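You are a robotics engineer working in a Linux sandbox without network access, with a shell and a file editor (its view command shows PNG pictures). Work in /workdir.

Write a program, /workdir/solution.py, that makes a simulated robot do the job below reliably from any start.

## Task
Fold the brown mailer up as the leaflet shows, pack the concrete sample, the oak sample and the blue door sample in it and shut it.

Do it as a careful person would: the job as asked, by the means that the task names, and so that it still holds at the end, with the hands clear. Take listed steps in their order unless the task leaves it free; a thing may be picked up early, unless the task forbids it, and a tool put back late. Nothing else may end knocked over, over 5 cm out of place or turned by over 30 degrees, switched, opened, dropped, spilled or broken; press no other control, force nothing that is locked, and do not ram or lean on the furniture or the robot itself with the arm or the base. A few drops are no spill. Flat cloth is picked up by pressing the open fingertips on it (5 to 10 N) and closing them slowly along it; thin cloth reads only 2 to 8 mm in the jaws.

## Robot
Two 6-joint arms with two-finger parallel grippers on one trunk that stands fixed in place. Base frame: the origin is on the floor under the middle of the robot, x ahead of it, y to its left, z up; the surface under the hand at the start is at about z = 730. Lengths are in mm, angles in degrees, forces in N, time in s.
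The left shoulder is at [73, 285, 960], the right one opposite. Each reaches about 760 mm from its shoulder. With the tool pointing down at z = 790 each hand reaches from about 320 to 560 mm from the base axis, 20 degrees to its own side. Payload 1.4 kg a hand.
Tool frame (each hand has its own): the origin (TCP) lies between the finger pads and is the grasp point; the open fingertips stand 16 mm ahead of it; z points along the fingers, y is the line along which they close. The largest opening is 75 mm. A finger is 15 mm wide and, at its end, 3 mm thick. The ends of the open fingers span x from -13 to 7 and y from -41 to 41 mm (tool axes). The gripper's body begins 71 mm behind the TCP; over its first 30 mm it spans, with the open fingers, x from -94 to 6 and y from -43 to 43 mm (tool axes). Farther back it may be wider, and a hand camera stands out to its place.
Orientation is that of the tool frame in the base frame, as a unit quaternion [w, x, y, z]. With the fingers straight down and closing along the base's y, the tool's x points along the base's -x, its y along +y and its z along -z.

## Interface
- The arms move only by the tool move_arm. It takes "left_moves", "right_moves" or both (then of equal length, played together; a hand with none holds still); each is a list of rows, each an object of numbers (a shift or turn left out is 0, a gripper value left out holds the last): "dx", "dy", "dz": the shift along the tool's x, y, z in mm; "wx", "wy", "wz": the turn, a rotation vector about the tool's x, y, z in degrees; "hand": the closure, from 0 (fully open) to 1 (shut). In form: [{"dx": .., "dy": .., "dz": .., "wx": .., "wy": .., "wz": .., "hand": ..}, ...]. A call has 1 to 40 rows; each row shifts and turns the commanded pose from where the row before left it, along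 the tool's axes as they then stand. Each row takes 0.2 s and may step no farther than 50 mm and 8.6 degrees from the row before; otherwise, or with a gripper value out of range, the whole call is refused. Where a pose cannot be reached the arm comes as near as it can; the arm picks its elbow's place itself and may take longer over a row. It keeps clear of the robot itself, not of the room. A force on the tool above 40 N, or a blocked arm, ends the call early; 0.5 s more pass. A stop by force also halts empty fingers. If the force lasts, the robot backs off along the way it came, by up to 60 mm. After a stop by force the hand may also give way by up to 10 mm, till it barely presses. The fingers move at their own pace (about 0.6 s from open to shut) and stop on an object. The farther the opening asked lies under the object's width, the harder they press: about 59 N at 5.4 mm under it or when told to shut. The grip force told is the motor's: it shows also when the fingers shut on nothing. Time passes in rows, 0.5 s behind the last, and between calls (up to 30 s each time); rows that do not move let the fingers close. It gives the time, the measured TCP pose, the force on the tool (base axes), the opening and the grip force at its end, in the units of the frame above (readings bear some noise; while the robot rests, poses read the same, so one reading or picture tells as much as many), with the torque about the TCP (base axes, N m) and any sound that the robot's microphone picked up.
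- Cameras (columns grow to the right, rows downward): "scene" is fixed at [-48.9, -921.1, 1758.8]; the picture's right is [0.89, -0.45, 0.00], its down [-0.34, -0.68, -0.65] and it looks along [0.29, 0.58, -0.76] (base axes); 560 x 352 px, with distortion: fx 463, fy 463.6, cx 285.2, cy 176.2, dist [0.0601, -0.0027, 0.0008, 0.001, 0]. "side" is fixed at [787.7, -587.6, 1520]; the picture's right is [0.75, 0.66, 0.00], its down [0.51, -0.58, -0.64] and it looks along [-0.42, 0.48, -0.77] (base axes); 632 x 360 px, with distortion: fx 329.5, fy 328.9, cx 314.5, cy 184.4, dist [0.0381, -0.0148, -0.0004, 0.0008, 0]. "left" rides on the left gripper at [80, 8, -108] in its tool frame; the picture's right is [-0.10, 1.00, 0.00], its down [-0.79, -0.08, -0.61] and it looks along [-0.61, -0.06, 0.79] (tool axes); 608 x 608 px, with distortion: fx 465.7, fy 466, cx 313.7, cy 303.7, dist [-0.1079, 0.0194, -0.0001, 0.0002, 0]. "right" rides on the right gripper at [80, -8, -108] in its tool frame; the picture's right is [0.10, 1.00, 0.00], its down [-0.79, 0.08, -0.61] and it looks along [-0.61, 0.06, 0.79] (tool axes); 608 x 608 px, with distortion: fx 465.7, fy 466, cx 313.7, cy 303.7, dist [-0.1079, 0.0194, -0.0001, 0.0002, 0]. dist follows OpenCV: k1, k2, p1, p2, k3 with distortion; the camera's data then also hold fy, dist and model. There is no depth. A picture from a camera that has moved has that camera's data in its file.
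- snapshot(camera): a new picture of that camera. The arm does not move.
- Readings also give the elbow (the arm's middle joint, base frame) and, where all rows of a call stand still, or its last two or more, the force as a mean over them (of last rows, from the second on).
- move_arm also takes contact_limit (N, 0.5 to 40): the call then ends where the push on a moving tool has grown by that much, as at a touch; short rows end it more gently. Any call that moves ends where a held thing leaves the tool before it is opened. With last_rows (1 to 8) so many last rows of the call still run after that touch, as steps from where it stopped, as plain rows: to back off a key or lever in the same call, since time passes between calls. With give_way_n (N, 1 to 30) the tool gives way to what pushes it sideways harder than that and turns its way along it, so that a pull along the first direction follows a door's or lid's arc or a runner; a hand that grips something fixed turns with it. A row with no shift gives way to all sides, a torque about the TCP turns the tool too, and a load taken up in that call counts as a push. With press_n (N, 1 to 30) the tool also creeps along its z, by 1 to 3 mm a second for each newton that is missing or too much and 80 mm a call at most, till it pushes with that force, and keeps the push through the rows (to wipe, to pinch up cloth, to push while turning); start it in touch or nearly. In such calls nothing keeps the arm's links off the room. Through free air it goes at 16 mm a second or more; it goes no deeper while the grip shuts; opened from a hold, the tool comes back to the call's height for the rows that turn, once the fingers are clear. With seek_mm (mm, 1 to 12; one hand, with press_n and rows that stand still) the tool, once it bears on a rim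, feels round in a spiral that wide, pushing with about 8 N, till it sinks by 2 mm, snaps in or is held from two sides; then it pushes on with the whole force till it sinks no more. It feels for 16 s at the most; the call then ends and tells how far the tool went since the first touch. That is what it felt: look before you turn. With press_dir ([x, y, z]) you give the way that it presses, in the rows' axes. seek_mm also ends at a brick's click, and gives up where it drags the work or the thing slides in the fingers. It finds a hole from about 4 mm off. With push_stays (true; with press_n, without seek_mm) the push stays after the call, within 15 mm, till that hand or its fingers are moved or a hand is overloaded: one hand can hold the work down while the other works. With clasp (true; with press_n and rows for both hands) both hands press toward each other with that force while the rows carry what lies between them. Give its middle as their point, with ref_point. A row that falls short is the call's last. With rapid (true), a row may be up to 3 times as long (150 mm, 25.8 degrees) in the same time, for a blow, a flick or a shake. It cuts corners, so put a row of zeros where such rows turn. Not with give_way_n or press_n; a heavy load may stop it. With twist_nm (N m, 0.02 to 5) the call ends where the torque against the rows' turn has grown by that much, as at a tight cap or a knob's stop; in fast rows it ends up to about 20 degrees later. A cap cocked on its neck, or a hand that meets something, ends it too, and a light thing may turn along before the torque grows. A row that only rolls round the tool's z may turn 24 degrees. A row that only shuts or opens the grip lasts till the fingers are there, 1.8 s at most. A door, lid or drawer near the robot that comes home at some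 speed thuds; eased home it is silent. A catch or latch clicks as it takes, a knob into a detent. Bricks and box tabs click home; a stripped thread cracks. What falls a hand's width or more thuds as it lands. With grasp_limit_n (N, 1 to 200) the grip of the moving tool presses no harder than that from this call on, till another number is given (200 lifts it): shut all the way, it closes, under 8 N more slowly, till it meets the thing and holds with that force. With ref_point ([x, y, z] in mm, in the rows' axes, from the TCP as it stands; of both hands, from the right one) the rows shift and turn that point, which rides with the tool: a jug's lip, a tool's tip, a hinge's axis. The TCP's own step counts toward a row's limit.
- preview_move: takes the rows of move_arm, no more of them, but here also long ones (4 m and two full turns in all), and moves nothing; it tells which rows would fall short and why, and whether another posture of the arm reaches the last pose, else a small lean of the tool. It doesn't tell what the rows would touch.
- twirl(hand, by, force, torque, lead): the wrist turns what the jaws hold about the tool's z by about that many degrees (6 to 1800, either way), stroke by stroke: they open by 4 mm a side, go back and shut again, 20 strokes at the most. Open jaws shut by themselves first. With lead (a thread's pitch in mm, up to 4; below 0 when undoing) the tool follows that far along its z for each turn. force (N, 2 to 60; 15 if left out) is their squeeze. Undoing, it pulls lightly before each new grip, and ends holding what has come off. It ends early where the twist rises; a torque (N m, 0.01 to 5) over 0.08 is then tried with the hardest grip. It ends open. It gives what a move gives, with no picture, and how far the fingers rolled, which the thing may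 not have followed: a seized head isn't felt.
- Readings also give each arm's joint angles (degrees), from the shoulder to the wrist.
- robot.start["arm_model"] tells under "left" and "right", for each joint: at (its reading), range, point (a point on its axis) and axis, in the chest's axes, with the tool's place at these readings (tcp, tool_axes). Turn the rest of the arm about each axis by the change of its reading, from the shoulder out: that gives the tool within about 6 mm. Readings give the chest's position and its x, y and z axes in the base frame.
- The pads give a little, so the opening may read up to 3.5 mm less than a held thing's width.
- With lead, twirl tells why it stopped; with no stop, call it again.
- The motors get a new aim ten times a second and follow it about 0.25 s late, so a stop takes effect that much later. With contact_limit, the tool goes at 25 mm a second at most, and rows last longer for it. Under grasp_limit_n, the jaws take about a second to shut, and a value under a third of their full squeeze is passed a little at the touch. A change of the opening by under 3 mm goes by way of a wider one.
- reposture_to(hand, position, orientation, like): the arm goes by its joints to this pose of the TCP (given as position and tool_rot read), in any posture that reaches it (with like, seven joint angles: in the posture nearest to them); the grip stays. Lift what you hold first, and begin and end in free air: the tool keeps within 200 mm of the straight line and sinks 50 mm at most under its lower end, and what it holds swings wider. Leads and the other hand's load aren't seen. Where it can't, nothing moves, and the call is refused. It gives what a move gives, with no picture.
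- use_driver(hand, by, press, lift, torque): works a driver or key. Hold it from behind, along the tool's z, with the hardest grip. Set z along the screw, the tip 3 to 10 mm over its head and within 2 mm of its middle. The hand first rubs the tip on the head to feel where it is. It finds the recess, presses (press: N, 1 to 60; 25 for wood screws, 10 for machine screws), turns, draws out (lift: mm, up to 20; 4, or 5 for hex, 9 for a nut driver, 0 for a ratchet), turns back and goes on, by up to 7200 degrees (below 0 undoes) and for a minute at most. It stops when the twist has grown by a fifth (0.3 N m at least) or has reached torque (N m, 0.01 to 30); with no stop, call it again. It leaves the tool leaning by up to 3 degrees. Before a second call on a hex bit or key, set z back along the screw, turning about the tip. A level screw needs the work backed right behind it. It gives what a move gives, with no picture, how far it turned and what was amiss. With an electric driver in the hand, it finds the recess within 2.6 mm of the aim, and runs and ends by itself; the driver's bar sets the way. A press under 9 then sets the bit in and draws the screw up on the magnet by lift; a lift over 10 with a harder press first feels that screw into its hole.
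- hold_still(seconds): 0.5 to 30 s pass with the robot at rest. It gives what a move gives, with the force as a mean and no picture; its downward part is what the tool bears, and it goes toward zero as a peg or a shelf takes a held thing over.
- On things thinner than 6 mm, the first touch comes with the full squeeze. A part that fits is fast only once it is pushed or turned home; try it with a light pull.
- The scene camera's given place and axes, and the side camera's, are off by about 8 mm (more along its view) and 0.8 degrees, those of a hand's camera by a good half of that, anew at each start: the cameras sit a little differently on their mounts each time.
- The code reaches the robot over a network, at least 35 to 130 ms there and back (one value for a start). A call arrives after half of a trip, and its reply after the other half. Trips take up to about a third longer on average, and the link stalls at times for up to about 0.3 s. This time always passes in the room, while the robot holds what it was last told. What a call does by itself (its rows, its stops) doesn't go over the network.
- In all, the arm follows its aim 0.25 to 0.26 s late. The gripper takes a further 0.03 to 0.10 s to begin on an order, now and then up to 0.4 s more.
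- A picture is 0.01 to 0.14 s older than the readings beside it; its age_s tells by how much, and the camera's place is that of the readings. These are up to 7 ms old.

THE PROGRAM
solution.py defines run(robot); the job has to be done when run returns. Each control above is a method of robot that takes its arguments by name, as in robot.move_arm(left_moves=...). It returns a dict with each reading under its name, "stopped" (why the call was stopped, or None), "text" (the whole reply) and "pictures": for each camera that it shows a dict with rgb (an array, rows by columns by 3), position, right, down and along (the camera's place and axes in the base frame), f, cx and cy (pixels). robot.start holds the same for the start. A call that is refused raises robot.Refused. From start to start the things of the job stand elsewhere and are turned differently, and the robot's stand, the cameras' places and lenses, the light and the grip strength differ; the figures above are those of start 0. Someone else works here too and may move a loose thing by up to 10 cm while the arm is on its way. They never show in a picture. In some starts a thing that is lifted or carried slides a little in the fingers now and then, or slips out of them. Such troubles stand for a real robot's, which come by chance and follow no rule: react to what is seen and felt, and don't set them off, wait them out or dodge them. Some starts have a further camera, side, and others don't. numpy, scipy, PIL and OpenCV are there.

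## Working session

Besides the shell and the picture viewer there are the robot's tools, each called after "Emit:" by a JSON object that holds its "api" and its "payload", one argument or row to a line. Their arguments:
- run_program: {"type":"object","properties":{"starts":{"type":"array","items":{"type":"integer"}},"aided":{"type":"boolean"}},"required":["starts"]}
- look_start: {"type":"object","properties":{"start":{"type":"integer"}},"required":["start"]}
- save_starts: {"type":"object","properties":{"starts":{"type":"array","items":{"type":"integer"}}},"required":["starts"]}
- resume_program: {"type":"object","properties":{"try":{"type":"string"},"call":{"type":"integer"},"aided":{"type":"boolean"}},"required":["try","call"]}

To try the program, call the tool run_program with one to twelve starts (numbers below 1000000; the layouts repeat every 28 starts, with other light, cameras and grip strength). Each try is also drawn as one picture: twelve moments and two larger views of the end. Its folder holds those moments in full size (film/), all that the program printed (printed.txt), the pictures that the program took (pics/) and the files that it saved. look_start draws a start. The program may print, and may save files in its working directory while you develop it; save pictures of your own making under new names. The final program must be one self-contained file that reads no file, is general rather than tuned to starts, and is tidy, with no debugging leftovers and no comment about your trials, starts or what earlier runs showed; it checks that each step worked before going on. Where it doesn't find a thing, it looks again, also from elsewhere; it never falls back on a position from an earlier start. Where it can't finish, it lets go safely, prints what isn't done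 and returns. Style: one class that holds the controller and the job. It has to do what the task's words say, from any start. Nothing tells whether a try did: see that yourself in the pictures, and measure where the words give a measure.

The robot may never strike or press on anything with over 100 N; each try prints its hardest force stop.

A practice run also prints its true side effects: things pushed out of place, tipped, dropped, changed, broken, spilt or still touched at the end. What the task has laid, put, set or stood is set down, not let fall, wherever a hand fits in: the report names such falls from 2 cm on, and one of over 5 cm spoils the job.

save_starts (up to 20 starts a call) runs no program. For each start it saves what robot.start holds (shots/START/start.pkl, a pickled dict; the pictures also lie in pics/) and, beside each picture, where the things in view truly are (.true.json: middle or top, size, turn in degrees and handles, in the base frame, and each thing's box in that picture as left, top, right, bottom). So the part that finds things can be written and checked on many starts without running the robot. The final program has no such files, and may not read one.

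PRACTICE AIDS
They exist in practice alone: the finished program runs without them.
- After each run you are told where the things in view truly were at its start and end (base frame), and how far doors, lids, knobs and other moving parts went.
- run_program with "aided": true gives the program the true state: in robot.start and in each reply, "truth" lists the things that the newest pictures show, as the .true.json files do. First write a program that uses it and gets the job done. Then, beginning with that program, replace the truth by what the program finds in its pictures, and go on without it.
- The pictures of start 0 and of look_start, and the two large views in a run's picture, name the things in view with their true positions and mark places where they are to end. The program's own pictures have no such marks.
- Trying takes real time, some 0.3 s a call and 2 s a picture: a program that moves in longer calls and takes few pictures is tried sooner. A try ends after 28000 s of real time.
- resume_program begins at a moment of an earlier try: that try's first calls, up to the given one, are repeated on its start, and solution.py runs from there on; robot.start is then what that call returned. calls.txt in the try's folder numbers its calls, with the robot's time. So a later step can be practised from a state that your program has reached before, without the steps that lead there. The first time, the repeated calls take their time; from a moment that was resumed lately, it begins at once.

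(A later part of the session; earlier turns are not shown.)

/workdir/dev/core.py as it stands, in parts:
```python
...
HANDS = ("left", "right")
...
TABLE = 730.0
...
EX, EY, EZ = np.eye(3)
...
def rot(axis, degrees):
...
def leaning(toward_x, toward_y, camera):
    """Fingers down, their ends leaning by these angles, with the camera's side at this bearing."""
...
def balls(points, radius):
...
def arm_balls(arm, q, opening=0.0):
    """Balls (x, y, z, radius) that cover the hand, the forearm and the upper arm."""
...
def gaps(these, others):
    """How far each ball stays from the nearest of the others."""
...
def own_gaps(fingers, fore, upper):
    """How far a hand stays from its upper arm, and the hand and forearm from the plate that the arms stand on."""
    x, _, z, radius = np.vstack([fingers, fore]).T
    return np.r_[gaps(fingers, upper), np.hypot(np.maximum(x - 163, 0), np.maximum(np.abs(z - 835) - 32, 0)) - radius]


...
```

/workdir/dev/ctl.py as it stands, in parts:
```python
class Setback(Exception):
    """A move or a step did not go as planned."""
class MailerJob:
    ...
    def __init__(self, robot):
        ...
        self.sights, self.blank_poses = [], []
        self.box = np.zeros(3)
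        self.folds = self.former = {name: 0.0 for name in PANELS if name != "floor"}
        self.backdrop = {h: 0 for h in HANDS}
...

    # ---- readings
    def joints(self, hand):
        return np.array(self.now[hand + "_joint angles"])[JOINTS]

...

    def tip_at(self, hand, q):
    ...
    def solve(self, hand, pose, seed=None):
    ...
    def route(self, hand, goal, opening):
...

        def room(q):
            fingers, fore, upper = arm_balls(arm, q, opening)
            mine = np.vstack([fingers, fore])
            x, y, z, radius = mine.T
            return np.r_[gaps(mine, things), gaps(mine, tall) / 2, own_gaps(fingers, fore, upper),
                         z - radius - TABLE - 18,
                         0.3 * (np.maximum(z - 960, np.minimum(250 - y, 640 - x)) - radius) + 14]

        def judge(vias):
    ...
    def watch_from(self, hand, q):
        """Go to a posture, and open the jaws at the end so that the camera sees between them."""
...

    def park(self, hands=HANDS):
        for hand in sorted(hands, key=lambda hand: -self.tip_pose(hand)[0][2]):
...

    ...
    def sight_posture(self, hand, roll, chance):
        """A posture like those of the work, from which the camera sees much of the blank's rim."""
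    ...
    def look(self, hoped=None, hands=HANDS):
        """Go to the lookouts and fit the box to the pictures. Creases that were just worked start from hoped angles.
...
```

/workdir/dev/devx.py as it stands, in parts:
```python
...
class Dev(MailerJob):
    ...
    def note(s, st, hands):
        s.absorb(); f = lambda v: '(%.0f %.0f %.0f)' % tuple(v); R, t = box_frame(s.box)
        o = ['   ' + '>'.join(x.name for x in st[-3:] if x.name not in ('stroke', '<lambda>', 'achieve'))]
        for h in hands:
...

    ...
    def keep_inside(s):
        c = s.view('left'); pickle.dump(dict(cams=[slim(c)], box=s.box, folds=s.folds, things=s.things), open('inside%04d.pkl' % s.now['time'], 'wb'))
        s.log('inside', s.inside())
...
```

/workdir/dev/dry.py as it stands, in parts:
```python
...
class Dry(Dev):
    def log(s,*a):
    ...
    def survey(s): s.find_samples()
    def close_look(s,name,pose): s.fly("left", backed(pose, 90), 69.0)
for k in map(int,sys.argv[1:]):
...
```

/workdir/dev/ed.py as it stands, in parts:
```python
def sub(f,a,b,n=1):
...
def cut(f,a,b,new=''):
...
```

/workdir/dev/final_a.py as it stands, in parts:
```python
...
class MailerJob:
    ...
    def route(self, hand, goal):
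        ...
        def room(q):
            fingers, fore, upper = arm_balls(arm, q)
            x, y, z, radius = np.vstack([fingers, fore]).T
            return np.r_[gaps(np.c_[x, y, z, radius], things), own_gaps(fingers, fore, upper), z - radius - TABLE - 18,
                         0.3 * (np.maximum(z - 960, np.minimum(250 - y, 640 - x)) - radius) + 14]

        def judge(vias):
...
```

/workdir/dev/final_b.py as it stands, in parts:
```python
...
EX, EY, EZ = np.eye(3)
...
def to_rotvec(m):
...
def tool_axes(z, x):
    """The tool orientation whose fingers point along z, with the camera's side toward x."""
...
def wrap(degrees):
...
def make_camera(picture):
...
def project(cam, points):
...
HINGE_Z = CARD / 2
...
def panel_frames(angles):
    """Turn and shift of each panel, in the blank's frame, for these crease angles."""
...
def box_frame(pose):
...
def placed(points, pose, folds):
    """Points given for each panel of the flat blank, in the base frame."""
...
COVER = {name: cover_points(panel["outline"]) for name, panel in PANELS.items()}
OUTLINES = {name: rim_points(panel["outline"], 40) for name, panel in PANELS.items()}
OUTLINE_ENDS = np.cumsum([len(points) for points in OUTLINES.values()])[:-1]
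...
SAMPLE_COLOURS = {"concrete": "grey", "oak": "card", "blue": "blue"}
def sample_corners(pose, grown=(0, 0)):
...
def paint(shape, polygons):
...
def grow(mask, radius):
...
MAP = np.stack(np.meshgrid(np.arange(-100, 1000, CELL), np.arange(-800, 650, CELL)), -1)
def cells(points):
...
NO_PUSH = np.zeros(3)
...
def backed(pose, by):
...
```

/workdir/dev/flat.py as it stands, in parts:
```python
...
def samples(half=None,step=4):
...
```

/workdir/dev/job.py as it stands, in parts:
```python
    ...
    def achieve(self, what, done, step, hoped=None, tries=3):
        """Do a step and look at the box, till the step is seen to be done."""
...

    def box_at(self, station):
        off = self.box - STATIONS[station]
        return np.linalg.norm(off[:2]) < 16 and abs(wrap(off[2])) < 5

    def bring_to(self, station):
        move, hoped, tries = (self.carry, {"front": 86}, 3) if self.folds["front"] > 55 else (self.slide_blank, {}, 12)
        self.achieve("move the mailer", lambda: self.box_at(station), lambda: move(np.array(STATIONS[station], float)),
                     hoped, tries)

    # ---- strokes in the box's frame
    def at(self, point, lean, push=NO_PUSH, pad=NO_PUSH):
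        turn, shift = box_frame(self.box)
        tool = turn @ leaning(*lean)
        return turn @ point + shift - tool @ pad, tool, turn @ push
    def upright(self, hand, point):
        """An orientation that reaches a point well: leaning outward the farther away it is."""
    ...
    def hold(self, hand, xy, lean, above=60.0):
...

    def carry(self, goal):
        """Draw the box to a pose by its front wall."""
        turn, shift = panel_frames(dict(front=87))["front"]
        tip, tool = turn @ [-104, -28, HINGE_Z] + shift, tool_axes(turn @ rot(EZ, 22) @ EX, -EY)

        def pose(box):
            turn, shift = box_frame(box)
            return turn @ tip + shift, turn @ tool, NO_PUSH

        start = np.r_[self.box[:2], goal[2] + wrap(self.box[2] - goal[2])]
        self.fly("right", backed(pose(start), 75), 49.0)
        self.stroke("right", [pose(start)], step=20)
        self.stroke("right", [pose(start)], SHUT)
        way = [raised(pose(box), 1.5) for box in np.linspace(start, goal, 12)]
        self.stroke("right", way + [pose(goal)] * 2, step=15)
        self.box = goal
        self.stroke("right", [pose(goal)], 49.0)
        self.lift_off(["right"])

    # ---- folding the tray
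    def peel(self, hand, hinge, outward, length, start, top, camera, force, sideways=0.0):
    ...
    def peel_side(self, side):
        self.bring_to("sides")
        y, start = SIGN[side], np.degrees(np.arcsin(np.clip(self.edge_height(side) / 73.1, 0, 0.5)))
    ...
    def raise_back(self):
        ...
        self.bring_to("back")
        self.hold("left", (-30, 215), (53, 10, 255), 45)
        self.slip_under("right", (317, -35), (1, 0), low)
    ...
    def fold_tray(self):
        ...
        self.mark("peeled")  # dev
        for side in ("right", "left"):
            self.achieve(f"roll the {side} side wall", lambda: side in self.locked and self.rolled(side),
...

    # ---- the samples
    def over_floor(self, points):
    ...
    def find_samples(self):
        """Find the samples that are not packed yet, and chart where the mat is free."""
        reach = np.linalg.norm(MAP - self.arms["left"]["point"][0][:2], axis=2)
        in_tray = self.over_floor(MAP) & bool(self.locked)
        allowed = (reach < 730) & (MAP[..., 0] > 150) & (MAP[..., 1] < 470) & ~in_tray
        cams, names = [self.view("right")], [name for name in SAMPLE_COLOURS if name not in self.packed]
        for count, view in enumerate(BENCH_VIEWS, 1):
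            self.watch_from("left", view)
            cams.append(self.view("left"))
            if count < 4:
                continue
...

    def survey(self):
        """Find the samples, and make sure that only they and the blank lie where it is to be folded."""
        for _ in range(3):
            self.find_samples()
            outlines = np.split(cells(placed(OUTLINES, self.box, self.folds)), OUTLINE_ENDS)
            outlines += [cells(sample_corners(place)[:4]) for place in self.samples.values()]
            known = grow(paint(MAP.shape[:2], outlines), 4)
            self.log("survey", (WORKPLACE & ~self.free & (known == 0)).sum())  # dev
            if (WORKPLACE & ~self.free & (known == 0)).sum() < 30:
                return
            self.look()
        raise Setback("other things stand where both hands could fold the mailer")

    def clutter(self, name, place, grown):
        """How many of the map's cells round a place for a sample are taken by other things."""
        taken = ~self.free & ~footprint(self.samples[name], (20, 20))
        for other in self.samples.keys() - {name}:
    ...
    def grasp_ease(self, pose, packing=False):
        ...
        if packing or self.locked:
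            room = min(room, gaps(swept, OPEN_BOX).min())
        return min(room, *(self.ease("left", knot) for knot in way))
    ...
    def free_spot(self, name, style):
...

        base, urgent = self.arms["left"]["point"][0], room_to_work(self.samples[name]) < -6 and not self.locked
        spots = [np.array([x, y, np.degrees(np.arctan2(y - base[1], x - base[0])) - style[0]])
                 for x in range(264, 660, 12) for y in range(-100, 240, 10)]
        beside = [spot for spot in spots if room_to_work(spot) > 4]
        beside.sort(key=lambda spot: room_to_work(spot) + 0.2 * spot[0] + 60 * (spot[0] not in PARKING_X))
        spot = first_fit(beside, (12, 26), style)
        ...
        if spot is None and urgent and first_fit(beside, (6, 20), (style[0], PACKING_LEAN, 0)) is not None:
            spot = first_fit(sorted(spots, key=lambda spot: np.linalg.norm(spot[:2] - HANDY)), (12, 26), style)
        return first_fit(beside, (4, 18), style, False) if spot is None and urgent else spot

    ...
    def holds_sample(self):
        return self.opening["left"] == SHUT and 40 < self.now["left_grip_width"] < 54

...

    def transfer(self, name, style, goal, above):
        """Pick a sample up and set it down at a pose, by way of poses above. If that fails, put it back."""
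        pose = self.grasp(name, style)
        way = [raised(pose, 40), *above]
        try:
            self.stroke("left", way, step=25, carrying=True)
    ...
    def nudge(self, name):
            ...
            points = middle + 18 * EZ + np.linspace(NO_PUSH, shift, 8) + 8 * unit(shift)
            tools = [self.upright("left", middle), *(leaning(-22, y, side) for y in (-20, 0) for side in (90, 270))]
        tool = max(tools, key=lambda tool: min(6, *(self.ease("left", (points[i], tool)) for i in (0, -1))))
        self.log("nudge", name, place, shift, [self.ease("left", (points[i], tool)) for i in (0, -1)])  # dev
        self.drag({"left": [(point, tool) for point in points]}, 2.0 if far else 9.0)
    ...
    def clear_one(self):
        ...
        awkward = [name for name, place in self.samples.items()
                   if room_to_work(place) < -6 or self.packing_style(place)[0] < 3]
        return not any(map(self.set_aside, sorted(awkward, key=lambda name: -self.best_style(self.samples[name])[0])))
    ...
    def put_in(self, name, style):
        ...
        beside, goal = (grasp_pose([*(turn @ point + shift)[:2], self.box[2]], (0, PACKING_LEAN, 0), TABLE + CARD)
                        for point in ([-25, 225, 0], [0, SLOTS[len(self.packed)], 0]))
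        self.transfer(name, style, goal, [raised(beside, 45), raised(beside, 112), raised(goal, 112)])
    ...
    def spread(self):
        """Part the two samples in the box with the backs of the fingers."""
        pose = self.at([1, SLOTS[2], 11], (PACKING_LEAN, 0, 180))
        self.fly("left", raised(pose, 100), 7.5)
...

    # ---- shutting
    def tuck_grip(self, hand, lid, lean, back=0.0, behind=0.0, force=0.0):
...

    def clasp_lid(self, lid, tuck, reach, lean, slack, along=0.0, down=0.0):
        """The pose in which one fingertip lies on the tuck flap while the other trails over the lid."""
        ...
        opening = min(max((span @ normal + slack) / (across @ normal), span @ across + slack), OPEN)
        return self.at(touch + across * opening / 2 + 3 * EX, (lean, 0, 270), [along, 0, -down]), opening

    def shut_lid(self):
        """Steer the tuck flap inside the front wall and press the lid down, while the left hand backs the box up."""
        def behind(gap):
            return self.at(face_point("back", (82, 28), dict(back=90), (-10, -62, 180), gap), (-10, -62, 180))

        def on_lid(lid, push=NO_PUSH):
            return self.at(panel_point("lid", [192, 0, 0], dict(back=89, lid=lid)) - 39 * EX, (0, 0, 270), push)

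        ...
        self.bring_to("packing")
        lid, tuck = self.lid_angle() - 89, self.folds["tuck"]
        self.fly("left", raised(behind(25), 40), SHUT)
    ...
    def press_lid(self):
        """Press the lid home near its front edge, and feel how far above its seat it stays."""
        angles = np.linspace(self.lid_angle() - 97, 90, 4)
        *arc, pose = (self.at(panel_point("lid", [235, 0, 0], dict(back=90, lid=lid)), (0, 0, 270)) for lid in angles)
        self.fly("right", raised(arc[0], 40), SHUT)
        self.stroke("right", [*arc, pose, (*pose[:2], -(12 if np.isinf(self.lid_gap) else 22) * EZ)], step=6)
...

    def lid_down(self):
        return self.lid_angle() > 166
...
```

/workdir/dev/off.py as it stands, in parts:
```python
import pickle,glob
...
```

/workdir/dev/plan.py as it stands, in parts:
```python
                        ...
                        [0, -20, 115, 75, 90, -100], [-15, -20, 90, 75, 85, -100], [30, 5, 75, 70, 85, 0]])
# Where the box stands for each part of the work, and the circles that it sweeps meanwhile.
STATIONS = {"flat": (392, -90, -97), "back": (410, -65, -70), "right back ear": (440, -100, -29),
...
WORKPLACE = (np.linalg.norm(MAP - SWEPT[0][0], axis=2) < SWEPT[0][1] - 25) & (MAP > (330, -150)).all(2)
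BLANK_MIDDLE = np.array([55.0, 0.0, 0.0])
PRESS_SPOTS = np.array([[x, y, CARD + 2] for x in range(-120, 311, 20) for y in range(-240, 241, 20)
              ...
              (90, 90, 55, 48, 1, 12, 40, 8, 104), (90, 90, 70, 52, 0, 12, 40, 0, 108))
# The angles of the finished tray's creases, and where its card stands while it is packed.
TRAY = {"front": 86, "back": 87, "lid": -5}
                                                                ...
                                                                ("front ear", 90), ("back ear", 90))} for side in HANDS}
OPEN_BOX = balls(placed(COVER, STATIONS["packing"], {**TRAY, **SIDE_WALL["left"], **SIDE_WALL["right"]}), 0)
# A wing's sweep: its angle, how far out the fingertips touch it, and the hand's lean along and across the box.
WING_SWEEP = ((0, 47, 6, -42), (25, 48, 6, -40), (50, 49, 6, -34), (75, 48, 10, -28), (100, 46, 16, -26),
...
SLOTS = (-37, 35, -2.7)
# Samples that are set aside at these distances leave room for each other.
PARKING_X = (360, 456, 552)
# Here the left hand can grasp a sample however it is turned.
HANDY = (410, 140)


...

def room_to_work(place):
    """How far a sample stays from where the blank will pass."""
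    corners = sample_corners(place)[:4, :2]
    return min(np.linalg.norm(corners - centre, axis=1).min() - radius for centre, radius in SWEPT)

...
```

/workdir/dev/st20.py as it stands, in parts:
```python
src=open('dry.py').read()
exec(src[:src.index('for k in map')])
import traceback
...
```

```bash
cd /workdir/dev; cat ed.py; python - <<'E'
from ed import *
import re
# core: the plate ends at its sides
sub('core.py','''    x, _, z, radius = np.vstack([fingers, fore]).T
    return np.r_[gaps(fingers, upper), np.hypot(np.maximum(x - 163, 0), np.maximum(np.abs(z - 835) - 32, 0)) - radius]
''','''    x, y, z, radius = np.vstack([fingers, fore]).T
    off_plate = np.linalg.norm(np.maximum([x - 163, np.abs(y) - 450, np.abs(z - 835) - 32], 0), axis=0)
    return np.r_[gaps(fingers, upper), off_plate - radius]
''')
# plan
s=open('plan.py').read()
a=s.index('# Where the box stands for each part'); b=s.index('BLANK_MIDDLE =')
s=s[:a]+'''# The work is done before the robot's middle or, where other things stand there, farther right. A site has
#   stations: where the box stands for each part of the work; passes: poses that it keeps to while it turns
#   swept: the circles that the card sweeps; bounds: bearings and distances beyond which the hands travel high
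#   holding: where and how the left hand holds the blank while the back wall rises
#   picker: the hand that moves the samples; views: further postures from which the right camera scans the bench
#   parking: the x and y of places to set samples aside, and those x that leave room for each other
#   handy: where the picker can grasp a sample however it is turned.
SITES = (
    dict(stations={"flat": (392, -90, -97), "back": (410, -65, -70), "right back ear": (440, -100, -29),
                   "left back ear": (440, -100, 27), "first side": (430, -130, 0), "second side": (430, -130, 0),
                   "packing": (385, -40, 0)},
         passes=(), swept=(((440, -100), 275), ((385, -145), 286)), bounds=((0, 640), (90, 250)),
         holding=((-30, 215), (53, 10, 255)), picker="left", views=(),
         parking=(range(264, 660, 12), range(-100, 240, 10), (360, 456, 552)), handy=(410, 140)),
    dict(stations={"flat": (384, -180, -99), "back": (445, -145, -99), "right back ear": (345, -247, -25),
                   "left back ear": (400, -242, 9), "first side": (426, -172, 18), "second side": (430, -170, -12),
                   "packing": (360, -58, -12)},
         passes=((350, -245, -72),), swept=(((385, -230), 275), ((400, -150), 320), ((350, -380), 230)),
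         bounds=((0, 560), (45, 430), (-45, 715)),
         holding=((-30, -215), (45, -5, 180)), picker="right",
         views=np.array([[-75.0, 0, 85, 75, 75, 0], [-100, -10, 100, 75, 90, 0]]),
         parking=(range(-60, 200, 12), range(-760, -640, 10), (-48, 60, 168)), handy=(420, -160)),
)
'''+s[b:]
s=s.replace('''# The angles of the finished tray's creases, and where its card stands while it is packed.''','''# The angles of the finished tray's creases.''')
s=s.replace('''OPEN_BOX = balls(placed(COVER, STATIONS["packing"], {**TRAY, **SIDE_WALL["left"], **SIDE_WALL["right"]}), 0)
''','''OPEN_BOX = {**TRAY, **SIDE_WALL["left"], **SIDE_WALL["right"]}
''')
s=s.replace('''# Samples that are set aside at these distances leave room for each other.
PARKING_X = (360, 456, 552)
# Here the left hand can grasp a sample however it is turned.
HANDY = (410, 140)
''','')
s=s.replace('def room_to_work(place):','def room_to_work(place, site):').replace('in SWEPT)','in site["swept"])')
open('plan.py','w').write(s)
# ctl
sub('ctl.py','''        self.box = np.zeros(3)
''','''        self.site, self.box = SITES[0], np.zeros(3)
''')
sub('ctl.py','''    # ---- readings
''','''    @property
    def picker(self):
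        return self.site["picker"]

    # ---- readings
''')
sub('ctl.py','''            x, y, z, radius = mine.T
            return np.r_[gaps(mine, things), gaps(mine, tall) / 2, own_gaps(fingers, fore, upper),
                         z - radius - TABLE - 18,
                         0.3 * (np.maximum(z - 960, np.minimum(250 - y, 640 - x)) - radius) + 14]
''','''            z, radius, within = mine[:, 2], mine[:, 3], (limits - mine[:, :3] @ outward).min(1)
            return np.r_[gaps(mine, things), gaps(mine, tall) / 2, own_gaps(fingers, fore, upper),
                         z - radius - TABLE - 18, 0.3 * (np.maximum(z - 960, within) - radius) + 14]
''')
sub('ctl.py','''
        def room(q):
''','''        bearings, limits = np.transpose(self.site["bounds"])
        outward = np.column_stack([rot(EZ, bearing) @ EX for bearing in bearings])

        def room(q):
''')
# job
s=open('job.py').read()
def rep(a,b,n=1):
    global s
    assert s.count(a)==n,(a,s.count(a)); s=s.replace(a,b)
rep('''    def box_at(self, station):
        off = self.box - STATIONS[station]
''','''    def box_at(self, pose):
        off = self.box - pose
''')
rep('''        self.achieve("move the mailer", lambda: self.box_at(station), lambda: move(np.array(STATIONS[station], float)),
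                     hoped, tries)
''','''        goal = np.array(self.site["stations"][station], float)
        self.achieve("move the mailer", lambda: self.box_at(goal), lambda: move(goal), hoped, tries)

    def bring_to_side(self, side):
        self.bring_to("second side" if OTHER[side] in self.locked else "first side")
''')
rep('self.bring_to("sides")','self.bring_to_side(side)',2)
rep('''        way = [raised(pose(box), 1.5) for box in np.linspace(start, goal, 12)]
''','''        knots = [start, *(box for box in self.site["passes"] if start[2] < box[2] < goal[2]), goal]
        way = [raised(pose(box), 1.5) for a, b in zip(knots, knots[1:]) for box in np.linspace(a, b, 12)]
''')
rep('self.hold("left", (-30, 215), (53, 10, 255), 45)','self.hold("left", *self.site["holding"], 45)')
rep('for side in ("right", "left"):','for side in (OTHER[self.picker], self.picker):')
rep('''        reach = np.linalg.norm(MAP - self.arms["left"]["point"][0][:2], axis=2)
''','''        reach = np.linalg.norm(MAP - self.arms[self.picker]["point"][0][:2], axis=2)
''')
rep('''        allowed = (reach < 730) & (MAP[..., 0] > 150) & (MAP[..., 1] < 470) & ~in_tray
        cams, names = [self.view("right")], [name for name in SAMPLE_COLOURS if name not in self.packed]
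        for count, view in enumerate(BENCH_VIEWS, 1):
            self.watch_from("left", view)
            cams.append(self.view("left"))
''','''        allowed = (reach < 730) & ((MAP[..., 0] > 150) | (MAP[..., 1] < -500)) & (MAP[..., 1] < 470) & ~in_tray
        names = [name for name in SAMPLE_COLOURS if name not in self.packed]
        cams = [self.view_from("right", view) for view in (*self.site["views"], LOOKOUTS["right"])]
        for count, view in enumerate(BENCH_VIEWS, 1):
            cams.append(self.view_from("@L", view))
''')
a=s.index('    def survey(self):'); b=s.index('    def clutter(')
s=s[:a]+'''    def survey(self):
        """Find the samples, and choose a site where only they and the blank lie."""
        for self.site, _ in product(SITES, range(3)):
            self.find_samples()
            outlines = np.split(cells(placed(OUTLINES, self.box, self.folds)), OUTLINE_ENDS)
            outlines += [cells(sample_corners(place)[:4]) for place in self.samples.values()]
            others = ~self.free & (grow(paint(MAP.shape[:2], outlines), 4) == 0)
            centre, radius = self.site["swept"][0]
            needed = (np.linalg.norm(MAP - centre, axis=2) < radius - 25) & (MAP - centre > (-110, -50)).all(2)
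            self.log("survey", (needed & others).sum())  # dev
            if (needed & others).sum() < 30:
                return
            self.look()
        raise Setback("other things stand where both hands could fold the mailer")

'''+s[b:]
rep('gaps(swept, OPEN_BOX).min()','gaps(swept, balls(placed(COVER, self.site["stations"]["packing"], OPEN_BOX), 0)).min()')
rep('''        base, urgent = self.arms["left"]["point"][0], room_to_work(self.samples[name]) < -6 and not self.locked
''','''        site, base = self.site, self.arms["left"]["point"][0]
        urgent = room_to_work(self.samples[name], site) < -6 and not self.locked
        xs, ys, roomy = site["parking"]
''')
rep('for x in range(264, 660, 12) for y in range(-100, 240, 10)]','for x in xs for y in ys]')
rep('if room_to_work(spot) > 4','if room_to_work(spot, site) > 4')
rep('room_to_work(spot) + 0.2 * spot[0] + 60 * (spot[0] not in PARKING_X)','room_to_work(spot, site) + 0.2 * spot[0] + 60 * (spot[0] not in roomy)')
rep('''            spot = first_fit(sorted(spots, key=lambda spot: np.linalg.norm(spot[:2] - HANDY)), (12, 26), style)
''','''            spots.sort(key=lambda spot: np.linalg.norm(spot[:2] - site["handy"]))
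            spot = first_fit(spots, (12, 26), style)
''')
rep('- HANDY)','- self.site["handy"])')
rep('room_to_work(place) < -6','room_to_work(place, self.site) < -6')
rep('''        way = [raised(pose, 40), *above]
''','''        way = [*self.round_base(raised(pose, 40), above[0]), *above]
''')
rep('''    def transfer(self, name''','''    def round_base(self, start, end):
        """Poses that lead from one toward another: if the arm has far to turn, by an arc round its base."""
        first, last = (self.solve("left", pose)[0] for pose in (start, end))
        count = 2 * int(abs(last[0] - first[0]) / 55)
        return [start, *(self.tip_at("left", q) for q in np.linspace(first, last, count + 2)[1:-1])]

    def transfer(self, name''')
rep('''            tools = [self.upright("left", middle), *(leaning(-22, y, side) for y in (-20, 0) for side in (90, 270))]
''','''            tools = [self.upright("left", middle),
                     *(leaning(-22, y * SIGN["left"], side) for y in (-20, 0) for side in (90, 270))]
''')
rep('''        turn, shift = box_frame(self.box)
        beside, goal =''','''        (turn, shift), y = box_frame(self.box), SIGN["left"]
        beside, goal =''')
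rep('([-25, 225, 0], [0, SLOTS[len(self.packed)], 0])','([-25, 225 * y, 0], [0, SLOTS[len(self.packed)] * y, 0])')
rep('self.at([1, SLOTS[2], 11]','self.at([1, SLOTS[2] * SIGN["left"], 11]')
a=s.index('    # ---- the samples'); b=s.index('    # ---- shutting')
s=s[:a]+s[a:b].replace('"left"','self.picker').replace('"@L"','"left"')+s[b:]
rep('''self.at(touch + across * opening / 2 + 3 * EX, (lean, 0, 270), [along, 0, -down]), opening''','''self.at(touch + across * opening / 2 + 3 * EX, self.lid_lean(lean), [along, 0, -down]), opening''')
rep('''    def clasp_lid(self''','''    def lid_lean(self, lean=0.0):
        return lean, 0, 180 + 90 * SIGN[self.picker]

    def clasp_lid(self''')
a=s.index('    def shut_lid('); b=s.index('    def lid_down(')
t=s[a:b].replace('"right"','hand').replace('"left"','self.picker').replace('(0, 0, 270)','self.lid_lean()').replace('the left hand backs','the picker backs')
t=t.replace('''            return self.at(face_point("back", (82, 28), dict(back=90), (-10, -62, 180), gap), (-10, -62, 180))
''','''            lean = (-10, 62 * SIGN[hand], 180)
            return self.at(face_point("back", (82, -28 * SIGN[hand]), dict(back=90), lean, gap), lean)
''').replace('''        lid, tuck = self.lid_angle() - 89, self.folds["tuck"]''','''        hand, lid, tuck = OTHER[self.picker], self.lid_angle() - 89, self.folds["tuck"]''')
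t=t.replace('''        angles = np.linspace(self.lid_angle() - 97, 90, 4)
        *arc, pose = (self.at(panel_point("lid", [235, 0, 0], dict(back=90, lid=lid)), self.lid_lean()) for lid in angles)
''','''        hand = OTHER[self.picker]
        *arc, pose = (self.at(panel_point("lid", [235, 0, 0], dict(back=90, lid=lid)), self.lid_lean())
                      for lid in np.linspace(self.lid_angle() - 97, 90, 4))
''')
s=s[:a]+t+s[b:]
open('job.py','w').write(s)
sub('ctl.py','''    def park(self''','''    def view_from(self, hand, q):
        self.watch_from(hand, q)
        return self.view(hand)

    def park(self''')
sub('ctl.py','''            self.watch_from("left", view)
            cams = [self.view("left"), self.view("right")''','''            cams = [self.view_from("left", view), self.view("right")''')
E
cat > dry20.py <<'E'
__name__='x'
exec(open('st20.py').read())
NAMES=['bush','ring','noz0','noz1','noz2','flangeB','pumpB','pump','spoutB']+['stem']*6+['arc']*6
W={}
def worst(key,what,v,info=''):
    if v<W.setdefault(key,{}).get(what,(999,))[0]: W[key][what]=(round(v),info)
old=Dry.play
def play(s,paths,openings=None,carrying=False,**o):
    st='>'.join(x.name for x in traceback.extract_stack()[-4:-1] if x.name not in ('stroke','<lambda>','achieve'))
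    key=(s.step[:26],st); n=max(map(len,paths.values()))
    for i in range(n):
        q={h:(paths[h][min(i,len(paths[h])-1)] if h in paths else s.aim[h]) for h in HANDS}
        op={h:(float(np.take(openings,i,mode='clip')) if h in paths and openings is not None else s.opening[h]) for h in HANDS}
        A={h:arm_balls(s.arms[h],q[h],op[h]) for h in HANDS}; B={h:np.vstack(A[h]) for h in HANDS}
        worst(key,'arms',gaps(B['left'],B['right']).min()-10)
        for h in paths:
            worst(key,'own',own_gaps(*A[h]).min()+5,h[0]); j=np.abs(s.arms[h]['range']-q[h][:,None]).min(1); worst(key,'joint',j.min()+12,h[0]+str(j.argmin()))
            if np.abs(s.strain[h]).max()>1: B[h]=np.vstack(arm_balls(s.arms[h],paths[h][-1]-s.strain[h],op[h]))
            g=gaps(OBS,B[h]); worst(key,'obs',g.min(),h[0]+NAMES[g.argmin()])
            uv=(B[h][:,:3]-O)@np.array([U,V]).T; worst(key,'board',(np.max([518-uv[:,0]+0.3*(B[h][:,2]-730),uv[:,1]+385],0)-B[h][:,3]).min())
    old(s,paths,openings,carrying,**o)
Dry.play=play
def sweep(s,boxes):
    for b in boxes:
        c=placed(COVER,b,s.folds); g=gaps(OBS,balls(c,0)); uv=(c-O)@np.array([U,V]).T; key=('sweep to',str(np.round(boxes[-1])))
        worst(key,'obs',g.min(),NAMES[g.argmin()]); worst(key,'board',np.max([518-uv[:,0],uv[:,1]+385],0).min())
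oc=Dry.carry
def carry(s,goal):
    k=[s.box,*(b for b in s.site['passes'] if s.box[2]<b[2]<goal[2]),goal]; sweep(s,[x for a,b in zip(k,k[1:]) for x in np.linspace(a,b,15)]); oc(s,goal)
Dry.carry=carry
def fs(s):
    for v in (*s.site['views'],LOOKOUTS['right']): s.watch_from('right',v)
    for v in BENCH_VIEWS[:4]: s.watch_from('left',v)
    uv=(MAP-O[:2])@np.array([U,V])[:,:2].T
    s.free=(uv[...,0]>-75)&(uv[...,0]<518)&(uv[...,1]<-25)&(paint(MAP.shape[:2],np.split(cells(placed(OUTLINES,s.box,s.folds)),OUTLINE_ENDS))==0)
Dry.find_samples=fs
def survey(s): s.site=SITES[1]; s.find_samples()
Dry.survey=survey
def ts(s,rolls):
    for seed in ([0] if len(rolls)>3 else range(10,15)):
        chance=np.random.default_rng(seed)
        for h in HANDS:
            for r in rolls: s.watch_from(h,s.sight_posture(h,r,chance))
            s.park([h])
Dry.take_sights=ts
sys.argv=['','20']; exec(src[src.index('for k in map'):])
for k,v in W.items():
    v={a:b for a,b in v.items() if b[0]<20}
    if v: print(*k,' '.join('%s=%d%s'%(a,b[0]-{'arms':-10,'own':5,'joint':12}.get(a,0),b[1]) for a,b in v.items()))
E
python dry20.py
```

```text
def sub(f,a,b,n=1):
    s=open(f).read(); assert s.count(a)>=1,(f,a); open(f,'w').write(s.replace(a,b) if n==0 else s.replace(a,b,n))
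def cut(f,a,b,new=''):
    s=open(f).read(); i=s.index(a); j=s.index(b,i); open(f,'w').write(s[:i]+new+s[j:])
start 20
aside blue [ 409. -147.  151.] 56 (180, 28, 0) [ 168. -680. -254.] While I tried to move the samples out of the blank's way: the fingers missed the blue sample
    CROWDED right 61
aside blue [ 409. -147.  151.] 56 (180, 28, 0) [ 168. -680. -254.] While I tried to move the samples out of the blank's way: the fingers missed the blue sample
    CROWDED right 61
    nudge blue [ 409. -147.  151.] [ 28.3 -47.1   0. ] [np.float64(44.33537589829146), np.float64(42.33238880994186)]
aside blue [ 437. -194.  151.] 56 (180, 28, 0) [ 168. -680. -254.] While I tried to move the samples out of the blank's way: the fingers missed the blue sample
    CROWDED right 62
aside blue [ 437. -194.  151.] 56 (180, 28, 0) [ 168. -680. -254.] While I tried to move the samples out of the blank's way: the fingers missed the blue sample
    CROWDED right 62
    nudge blue [ 437.3 -194.1  151. ] [-28.3  47.1   0. ] [np.float64(43.00249091053517), np.float64(44.763361134205525)]
aside blue [ 409. -147.  151.] 56 (180, 28, 0) [ 168. -680. -254.] While I tried to move the samples out of the blank's way: the fingers missed the blue sample
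    CROWDED right 61
aside blue [ 409. -147.  151.] 56 (180, 28, 0) [ 168. -680. -254.] While I tried to move the samples out of the blank's way: the fingers missed the blue sample
    CROWDED right 61
    nudge blue [ 409. -147.  151.] [ 28.3 -47.1   0. ] [np.float64(44.33537589829163), np.float64(42.332388809941556)]
aside blue [ 437. -194.  151.] 56 (180, 28, 0) [ 168. -680. -254.] While I tried to move the samples out of the blank's way: the fingers missed the blue sample
    CROWDED right 62
aside blue [ 437. -194.  151.] 56 (180, 28, 0) [ 168. -680. -254.] While I tried to move the samples out of the blank's way: the fingers missed the blue sample
    CROWDED right 62
    nudge blue [ 437.3 -194.1  151. ] [-28.3  47.1   0. ] [np.float64(43.002490910535066), np.float64(44.76336113420566)]
Stopped: I could not move the samples out of the blank's way. Not done: folding the mailer, packing the samples, shutting the mailer.
    MISS left [ 279.  343. 1059.] 6.8 [  0. -21. 102.  86.  91. -99.]
    MISS left [ 274.  343. 1088.] 19.7 [  1. -24.  99.  86.  92. -99.]
571 s sim 28 s cpu
 prepare>park>watch_from joint=4r3
 prepare>ts>watch_from joint=4r3
 survey>fs>watch_from joint=4r3
 grasp>close_look>fly joint=5l3
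 transfer>grasp arms=-83
 prepare>despite_trouble arms=-79
 look>park>watch_from arms=-53 joint=4r3
 despite_trouble>fs>watch_from joint=4r3
 drag>press_on>fly joint=7r3
 set_aside>fs>watch_from joint=4r3
 withdraw>let_go>lift_off joint=2l3
 work>park>watch_from joint=3l3
```

```bash
cd /workdir/dev; sed -i 's/self.now\["left_grip_width"\]/self.now[self.picker + "_grip_width"]/' job.py; sed -i 's/s.fly("left", backed/s.fly(s.picker, backed/' dry.py; sed -i "s/c = s.view('left'); pickle/c = s.view(s.picker); pickle/" devx.py; python dry20.py | grep -v "joint=4r3$"
```

```text
start 20
aside blue [ 409. -147.  151.] 56 (180, 28, 0) [ 168. -680. -254.] aside concrete [272.   1. -26.] 15 (180, 14, 0) [  60. -700. -270.] aside oak [385. -35. -54.] 11 (0, 28, 0) [ -48. -650. -107.] s25/25* s15/17    lift the front wall's edge MISS left [371. -92. 765.] 7.4 [ 60.  82.  18.  82. 123.  47.]
   move the mailer MISS left [348.  12. 766.] 5.0 [ 49.  69.  46.  86. 113.  72.]
   move the mailer MISS left [349.  10. 768.] 10.4 [ 50.  69.  46.  86. 113.  72.]
The mailer is folded, packed and shut.
1012 s sim 12 s cpu
 set_aside>close_look>fly own=13r
move the mailer drag>press_on>fly joint=6r3
move the mailer fold_tray>ts>watch_from own=8r joint=6r3
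lift the front wall's edge hold>press_on>fly own=9r
lift the front wall's edge peel_front>peel>braced arms=18 joint=1l2
lift the front wall's edge peel_front>peel>lift_off own=9r
lift the front wall's edge raise_front>slip_under obs=13lnoz0
lift the front wall's edge raise_front>lift_off own=9r
move the mailer carry>carry own=-11r
move the mailer raise_back>follow arms=-20
sweep to [ 345. -247.  -25.] obs=16noz2
move the mailer fold_ear>fly joint=4r3 board=-8
move the mailer fold_ear own=12r joint=7r3 board=-8
move the mailer fold_ear>follow joint=5r2 board=7
move the mailer fold_ear>lift_off own=6r
sweep to [ 400. -242.    9.] obs=18noz2
fold the left back ear in hold>press_on>fly joint=6r3
fold the left back ear in fold_ear>fly obs=-27lstem
fold the left back ear in fold_ear obs=-27lstem
fold the left back ear in fold_ear>follow obs=6lstem
fold the left back ear in fold_ear>lift_off own=13l
roll the left side wall roll_side>tip_lid_back>fly arms=17 joint=5l3
roll the left side wall roll_side>tip_lid_back arms=24 joint=2l2
roll the left side wall roll_side>slip_under obs=12lbush
roll the left side wall roll_side>steer>glide obs=16lbush
move the mailer roll_side>slip_under>fly joint=7r3
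move the mailer grasp>close_look>fly own=13r joint=7r3
move the mailer put_in>transfer own=-26r
move the mailer put_in>spread>fly joint=6r3
fold the left wing in fold_wing>grip_tuck>fly joint=7r3
fold the left wing in fold_wing>fly joint=5l3
fold the left wing in fold_wing>follow arms=21
fold the right wing in fold_wing>fly joint=6r3
fold the right wing in fold_wing>follow arms=20
```

```bash
cd /workdir/dev; cat > opt20.py <<'E'
import sys; ARGS=sys.argv[1:]
__name__='x'
exec(open('st20.py').read())
OBS=np.array([tb(0,0,15,21),tb(70,0,-12,26),tb(135,4,10,15),tb(160,-12,8,13),tb(185,-18,8,12),tb(20,100,15,40),tb(90,100,22,40),tb(90,100,72,16),tb(163,100,22,40),
   *[tb(165,98,z,13) for z in range(60,180,20)],*[tb(165+u,98-0.82*u,z,12) for u,z in((8,185),(25,203),(48,206),(70,195),(85,170),(86,145))]])
NAMES=['bush','ring','noz0','noz1','noz2','flangeB','pumpB','pump','spoutB']+['stem']*6+['arc']*6
d=fresh(20)
for h in HANDS: d.arms[h]['error'][15:18]=load('070_start20','sighted').arms[h]['error'][15:18]*0
def rec(folds,f,locked=(),box=(430,-130,0)):
    class R: start=pickle.load(open('/workdir/shots/20/start.pkl','rb'))
    s=Dry(R); s.site=SITES[1]; s.box=np.array(box,float); s.folds=s.former={**s.folds,**folds}; s.locked=set(locked); s.bring_to=lambda *a:None; s.look=lambda *a:None; s.log=lambda *a:None
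    op=dict(folds=dict(s.folds),poses=[]); R_,t=box_frame(s.box); cur={}
    def add(h,pose):
        cur[h]=pose; tip,tool=R_.T@(pose[0]-t),R_.T@pose[1]
        if all(hh!=h or np.linalg.norm(a-tip)+2.5*np.linalg.norm(to_rotvec(b.T@tool))>14 for hh,a,b in op['poses']): op['poses'].append((h,tip,tool))
    s.fly=lambda h,p,o:add(h,p); s.tip_pose=lambda h:(*cur[h][:2],NO_PUSH); s.play=lambda *a,**k:None
    def tp(h,way,step=0):
        for p in way: add(h,p)
        return [np.zeros(6)]
    s.tip_path=tp; f(s); return op
def join(*ops): return dict(ops[0],poses=[p for o in ops for p in o['poses']])
def board(B): uv=(B[:,:3]-O)@np.array([U,V]).T; return (np.linalg.norm(np.maximum([518-uv[:,0]+0.3*(B[:,2]-730),uv[:,1]+385],0),axis=0)-B[:,3]).min()
def items(op,box):
    R,t=box_frame(box); card=balls(placed(COVER,box,op['folds']),0); g=gaps(OBS,card)
    yield g.min()/2,'card '+NAMES[g.argmin()],None
    yield board(card)/2,'card board',None
    for i,(h,a,b) in enumerate(op['poses']):
        q,miss=d.solve(h,(R@a+t,R@b)); arm=d.arms[h]; A=arm_balls(arm,q,30); B=np.vstack(A[:2]); g=gaps(OBS,B); j=np.abs(arm['range']-q[:,None]).min(1)
        n=h[0]+str(np.round(a).astype(int))
        c=[(j.min()-miss,n+'j%d'%j.argmin()),((q[2]-20)/2-miss,n+'stretch'),(own_gaps(*A).min()/2,n+'own'),(g.min()/(2 if g.argmin()>4 else 1.3),n+NAMES[g.argmin()]),(board(B)/2,n+'board')]
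        if a[2]<12: c.append((((R@a+t-O)@U+75)/3,n+'edge'))
        yield (*min(c),i)
def score(op,box,floor=-99):
    m=99
    for v,n,i in items(op,box):
        m=min(m,v)
        if m<floor:
            if i: op['poses'].insert(0,op['poses'].pop(i))
            break
    return m
def best(k,op,starts,n=130):
    rng=np.random.default_rng(0)
    for x in starts:
        x=np.array(x,float); v=score(op,x)
        for it in range(n):
            y=np.round(x+rng.normal(0,1,3)*[20,20,6]*rng.choice([.3,.7,1.5])); w=score(op,y,v)
            if w>v: x,v=y,w
            if v>20: break
        print(k,x,round(v),'|',*['%s=%.0f'%(b,a) for a,b,_ in sorted(items(op,x),key=lambda i:i[0])[:4]],flush=True)
F1=dict(front=85,tuck=15,**{'left front ear':-12,'right front ear':-12}); F2={**F1,'back':76,'lid':11}
F3={**F2,'back':70,'left inner':15,'right inner':15,**{f'{s} {w} ear':88 for s in HANDS for w in('front','back')}}
CARRY=rec(F1,lambda s:s.carry(s.box))
def ear(side,wall,lean,F=F2): return join(rec(F,lambda s:s.fold_ear('',side,wall,lean)),CARRY)
E
cat > c.py <<'E'
exec(open('opt20.py').read())
if ARGS==['0']:
    T=rec({},lambda s:s.peel_tuck()); P=rec({},lambda s:s.peel_front()); Rf=rec(dict(front=14),lambda s:s.raise_front())
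    best('flat',join(T,P,Rf,CARRY),[(390,-170,-100)]); best('peel',join(T,P),[(400,-160,-110)]); best('raise',join(Rf,CARRY),[(390,-195,-97)])
    best('rb',ear('right','back',(18,-15,240)),[(345,-230,-23),(330,-170,-10)]); best('lf',ear('left','front',(5,10,120)),[(345,-230,-23),(380,-200,5)])
    best('pack',join(*[rec({**F3,**OPEN_BOX},f,HANDS) for f in(lambda s:s.fold_wing('left'),lambda s:s.fold_wing('right'),lambda s:s.bend_tuck(),lambda s:s.spread())],
      rec({**F3,**OPEN_BOX,'lid':8,'back':90,'tuck':49,'left wing':88,'right wing':88},lambda s:s.shut_lid(),HANDS),CARRY),[(360,-58,-12)])
else:
    best('rf',ear('right','front',(5,-10,210)),[(380,-200,10)])
    for lean in((5,10,120),(15,-20,135)): best('lb',ear('left','back',lean,{**F2,'back':72}),[(450,-210,40)])
    best('edges',join(*[rec({**F3,'left inner':0,'right inner':0},lambda s:s.peel_side(h)) for h in HANDS],CARRY),[(380,-210,5)])
    best('side1',join(rec(F3,lambda s:s.roll_side('left')),CARRY),[(430,-170,20),(470,-170,35)])
    best('side1R',join(rec(F3,lambda s:s.roll_side('right')),CARRY),[(390,-170,6)])
    best('side2',join(rec({**F3,**TRAY,**SIDE_WALL['left']},lambda s:s.roll_side('right'),['left']),CARRY),[(430,-170,-12)])
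E
export OMP_NUM_THREADS=1; timeout 560 python c.py 0 > s0.txt 2>&1 & timeout 560 python c.py 1 > s1.txt 2>&1; wait; cat s0.txt s1.txt
```

```text
Traceback (most recent call last):
  File "/workdir/dev/c.py", line 1, in <module>
    exec(open('opt20.py').read())
    ~~~~^^^^^^^^^^^^^^^^^^^^^^^^^
  File "<string>", line 8, in <module>
  File "<string>", line 5, in load
FileNotFoundError: [Errno 2] No such file or directory: '/workdir/runs/070_start20/sighted.pkl'
Traceback (most recent call last):
  File "/workdir/dev/c.py", line 1, in <module>
    exec(open('opt20.py').read())
    ~~~~^^^^^^^^^^^^^^^^^^^^^^^^^
  File "<string>", line 8, in <module>
  File "<string>", line 5, in load
FileNotFoundError: [Errno 2] No such file or directory: '/workdir/runs/070_start20/sighted.pkl'
```

```bash
cd /workdir/dev; sed -i "/070_start20/d" opt20.py; export OMP_NUM_THREADS=1; timeout 560 python c.py 0 > s0.txt 2>&1 & timeout 560 python c.py 1 > s1.txt 2>&1; wait; cat s0.txt s1.txt
```

```text
The finger slipped off a flap's edge.
The finger slipped off a flap's edge.
flat [ 402. -177.  -98.] 14 | card noz2=14 r[287  32  12]board=14 l[-120  -45    3]noz0=14 r[ 68 -57  50]own=16
peel [ 425. -178. -110.] 18 | l[-95 -38  24]stretch=18 r[ 68 -57  50]own=18 l[-111  -38   70]stretch=19 card noz2=19
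raise [ 403. -192.  -95.] 18 | card board=18 r[ 68 -57  50]own=19 l[-146  -45   10]ring=19 card noz2=20
rb [ 346. -223.  -25.] 3 | r[ 39 -65  33]j2=3 r[  84 -171   26]board=3 r[ -14 -148   85]own=4 r[  84 -191   51]board=4
rb [ 341. -188.  -18.] 5 | r[ 39 -65  33]j2=5 card ring=5 r[  84 -191   51]board=6 r[ 49 -59  31]j2=6
lf [ 352. -264.  -24.] 14 | l[-46  64  31]j5=14 card noz2=15 l[-38  71  33]j5=15 l[-29  83  34]j5=16
lf [ 346. -262.  -25.] 14 | r[-64 -28  44]own=14 l[-46  64  31]j5=15 card noz2=16 l[-38  71  33]j5=16
pack [357. -60. -14.] 13 | l[105 140 134]stem=13 card ring=13 l[ 35   0 264]stretch=14 l[ 36  64 308]j3=14
rf [ 371. -187.   11.] 20 | r[-67 -56 113]j5=20 card bush=20 r[ -90 -137   23]own=21 r[ -90 -162   28]own=24
lb [ 435. -211.   22.] 1 | r[-67 -56 113]j5=1 l[ 86 171  24]pumpB=1 l[ 86 146  19]stem=2 l[ 86 191  49]pumpB=3
lb [ 435. -211.   22.] 1 | r[-67 -56 113]j5=1 l[ 86 171  24]pumpB=1 l[ 86 146  19]stem=2 l[ 86 191  49]pumpB=3
edges [ 349. -173.   -1.] 10 | r[ -20 -221   14]own=10 r[ -19 -214   14]own=11 l[-17 197  38]j3=11 r[ -19 -212   21]own=12
side1 [ 426. -157.   20.] 5 | card bush=5 l[  0 265  48]own=5 l[  0 263  11]own=5 l[132  38 224]stretch=6
side1 [ 419. -165.   14.] 5 | l[-51 100  93]own=5 l[  0 237   4]bush=6 card bush=6 l[132  38 224]stretch=6
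side1R [ 404. -179.   -5.] 3 | r[ -51 -100   93]own=3 card ring=3 r[   0 -263   11]board=4 r[   0 -265   48]board=9
side2 [ 443. -159.  -13.] 18 | r[ -51 -100   93]own=18 card arc=20 r[   0 -263   11]board=20 r[   0 -265   48]board=25
```

```bash
cd /workdir/dev; python - <<'E'
from ed import *
cut('job.py','    def carry(self, goal):','    # ---- folding the tray','''    def carry(self, goal):
        """Draw the box to a pose by its front wall. If the wrist cannot roll so far, grip it the other way round."""
        def pose(box, y):
            (turn, shift), (wall, foot) = box_frame(box), panel_frames(dict(front=87))["front"]
            tip = turn @ (wall @ [-104, 28 * y, HINGE_Z] + foot) + shift
            return tip, turn @ tool_axes(wall @ rot(EZ, -22 * y) @ EX, y * EY), NO_PUSH

        start = np.r_[self.box[:2], goal[2] + wrap(self.box[2] - goal[2])]
        knots = [start, *(box for box in self.site["passes"] if start[2] < box[2] < goal[2]), goal]
        y = max((-1, 1), key=lambda y: min(2, *(self.ease("right", backed(pose(box, y), 75)) for box in (start, goal))))
        self.fly("right", backed(pose(start, y), 75), 49.0)
        self.stroke("right", [pose(start, y)], step=20)
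        self.stroke("right", [pose(start, y)], SHUT)
        way = [raised(pose(box, y), 1.5) for a, b in zip(knots, knots[1:]) for box in np.linspace(a, b, 12)]
        self.stroke("right", way + [pose(goal, y)] * 2, step=15)
        self.box = goal
        self.stroke("right", [pose(goal, y)], 49.0)
        self.lift_off(["right"])

''')
sub('opt20.py','(q[2]-20)/2','(q[2]-18)/1.5')
sub('opt20.py',"def ear(side,wall,lean,F=F2): return join(rec(F,lambda s:s.fold_ear('',side,wall,lean)),CARRY)","CARRY2=rec(F1,lambda s:s.carry(s.box),box=(430,-200,45))\ndef ear(side,wall,lean,F=F2,C=CARRY): return join(rec(F,lambda s:s.fold_ear('',side,wall,lean)),C)")
E
cat > c.py <<'E'
exec(open('opt20.py').read())
if ARGS==['0']:
    print(CARRY2['poses'][0][1], [round(min(d.ease(h,(box_frame(b)[0]@a+box_frame(b)[1],box_frame(b)[0]@t)) for h,a,t in CARRY['poses'])) for b in SITES[0]['stations'].values()])
    for b in [(350,-245,t) for t in(-72,-60,-50,-40,-30)]+[(365,-270,t) for t in(-60,-45,-30)]+[(445,-145,-99),(465,-150,-100)]: print(b,*['%s=%.0f'%(n,a) for a,n,_ in items(dict(CARRY,folds=F2),b)])
    st=pickle.load(open('/workdir/shots/20/start.pkl','rb'))
    from scipy.optimize import least_squares
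    for px in(((132,77),(480,57)),((187,171),(412,152)),((264,107),(518,272))):
        r=least_squares(lambda p:np.concatenate([project(make_camera(st['pictures'][n]),p)-x for n,x in zip(('scene','side'),px)]),[500,-500,800]); print(r.x,(r.x-O)@U,(r.x-O)@V,r.fun)
    best('side1',join(rec(F3,lambda s:s.roll_side('left')),CARRY2),[(430,-170,20),(470,-170,35)])
else:
    for lean in((5,10,120),(15,-20,135),(5,-15,180)): best('lb',ear('left','back',lean,{**F2,'back':72},CARRY2),[(450,-210,40)])
    best('rf+lb',join(ear('right','front',(5,-10,210),F2,CARRY2),ear('left','back',(15,-20,135),{**F2,'back':72},CARRY2)),[(450,-200,40)])
E
export OMP_NUM_THREADS=1; timeout 560 python c.py 0 > s0.txt 2>&1 & timeout 560 python c.py 1 > s1.txt 2>&1; wait; cat s0.txt s1.txt
```

```text
[-67.4  56.1 113.4] [44, 50, 54, 15, 46, 46, 50]
(350, -245, -72) card noz2=46 card board=121 r[-67 -56 113]own=15 r[-64 -28  44]own=-5
(350, -245, -60) card noz2=21 card board=124 r[-67 -56 113]own=7 r[-64 -28  44]own=-5
(350, -245, -50) card noz2=8 card board=121 r[-67 -56 113]own=10 r[-64 -28  44]own=-2
(350, -245, -40) card noz2=11 card board=110 r[-67 -56 113]own=20 r[-64 -28  44]own=4
(350, -245, -30) card noz2=9 card board=89 r[-67 -56 113]own=23 r[-64 -28  44]own=12
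(365, -270, -60) card noz2=35 card board=109 r[-67 -56 113]own=13 r[-64 -28  44]own=3
(365, -270, -45) card noz2=13 card board=103 r[-67 -56 113]own=21 r[-64 -28  44]own=8
(365, -270, -30) card noz2=16 card board=75 r[-67 -56 113]own=27 r[-64 -28  44]own=19
(445, -145, -99) card noz2=31 card board=145 r[-67 -56 113]j3=47 r[-64 -28  44]stretch=53
(465, -150, -100) card noz2=32 card board=143 r[-67 -56 113]j3=45 r[-64 -28  44]arc=39
[ 595.9 -624.4  993.3] 662.7625144393676 -395.6424628487979 [-1.6 -2.2 -1.3  2. ]
[ 500.4 -524.8  726.4] 524.8695102913864 -392.7187027493101 [-1.8 -1.6 -1.5  1.7]
[ 203.4 -817.7  729.8] 521.9143900798261 -809.8050676585872 [-3.6 -3.1 -2.1  2.2]
side1 [ 421. -165.   17.] 5 | l[-51 100  93]own=5 card bush=6 l[132  38 224]stretch=7 r[-67  56 113]j5=7
side1 [ 423. -165.   15.] 5 | r[-67  56 113]j5=5 l[  0 237   4]bush=6 card bush=6 l[-51 100  93]own=7
lb [ 439. -231.   23.] 5 | l[ 86 146  19]noz0=5 l[-26 148  73]own=6 l[ 86 191  49]pumpB=9 l[ 86 171  24]noz0=10
lb [ 493. -197.   45.] 12 | l[ 86 146  19]ring=12 l[ 86 171  24]ring=16 l[-26 148  73]own=17 l[48 59 31]stretch=19
lb [ 493. -197.   45.] 12 | l[ 86 146  19]ring=12 l[ 86 171  24]ring=16 l[-26 148  73]own=17 l[48 59 31]stretch=19
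rf+lb [ 461. -177.   37.] 2 | l[ 86 146  19]pumpB=2 r[ -90 -182   53]board=2 l[ 86 171  24]flangeB=3 r[ -32 -135   99]j3=3
```

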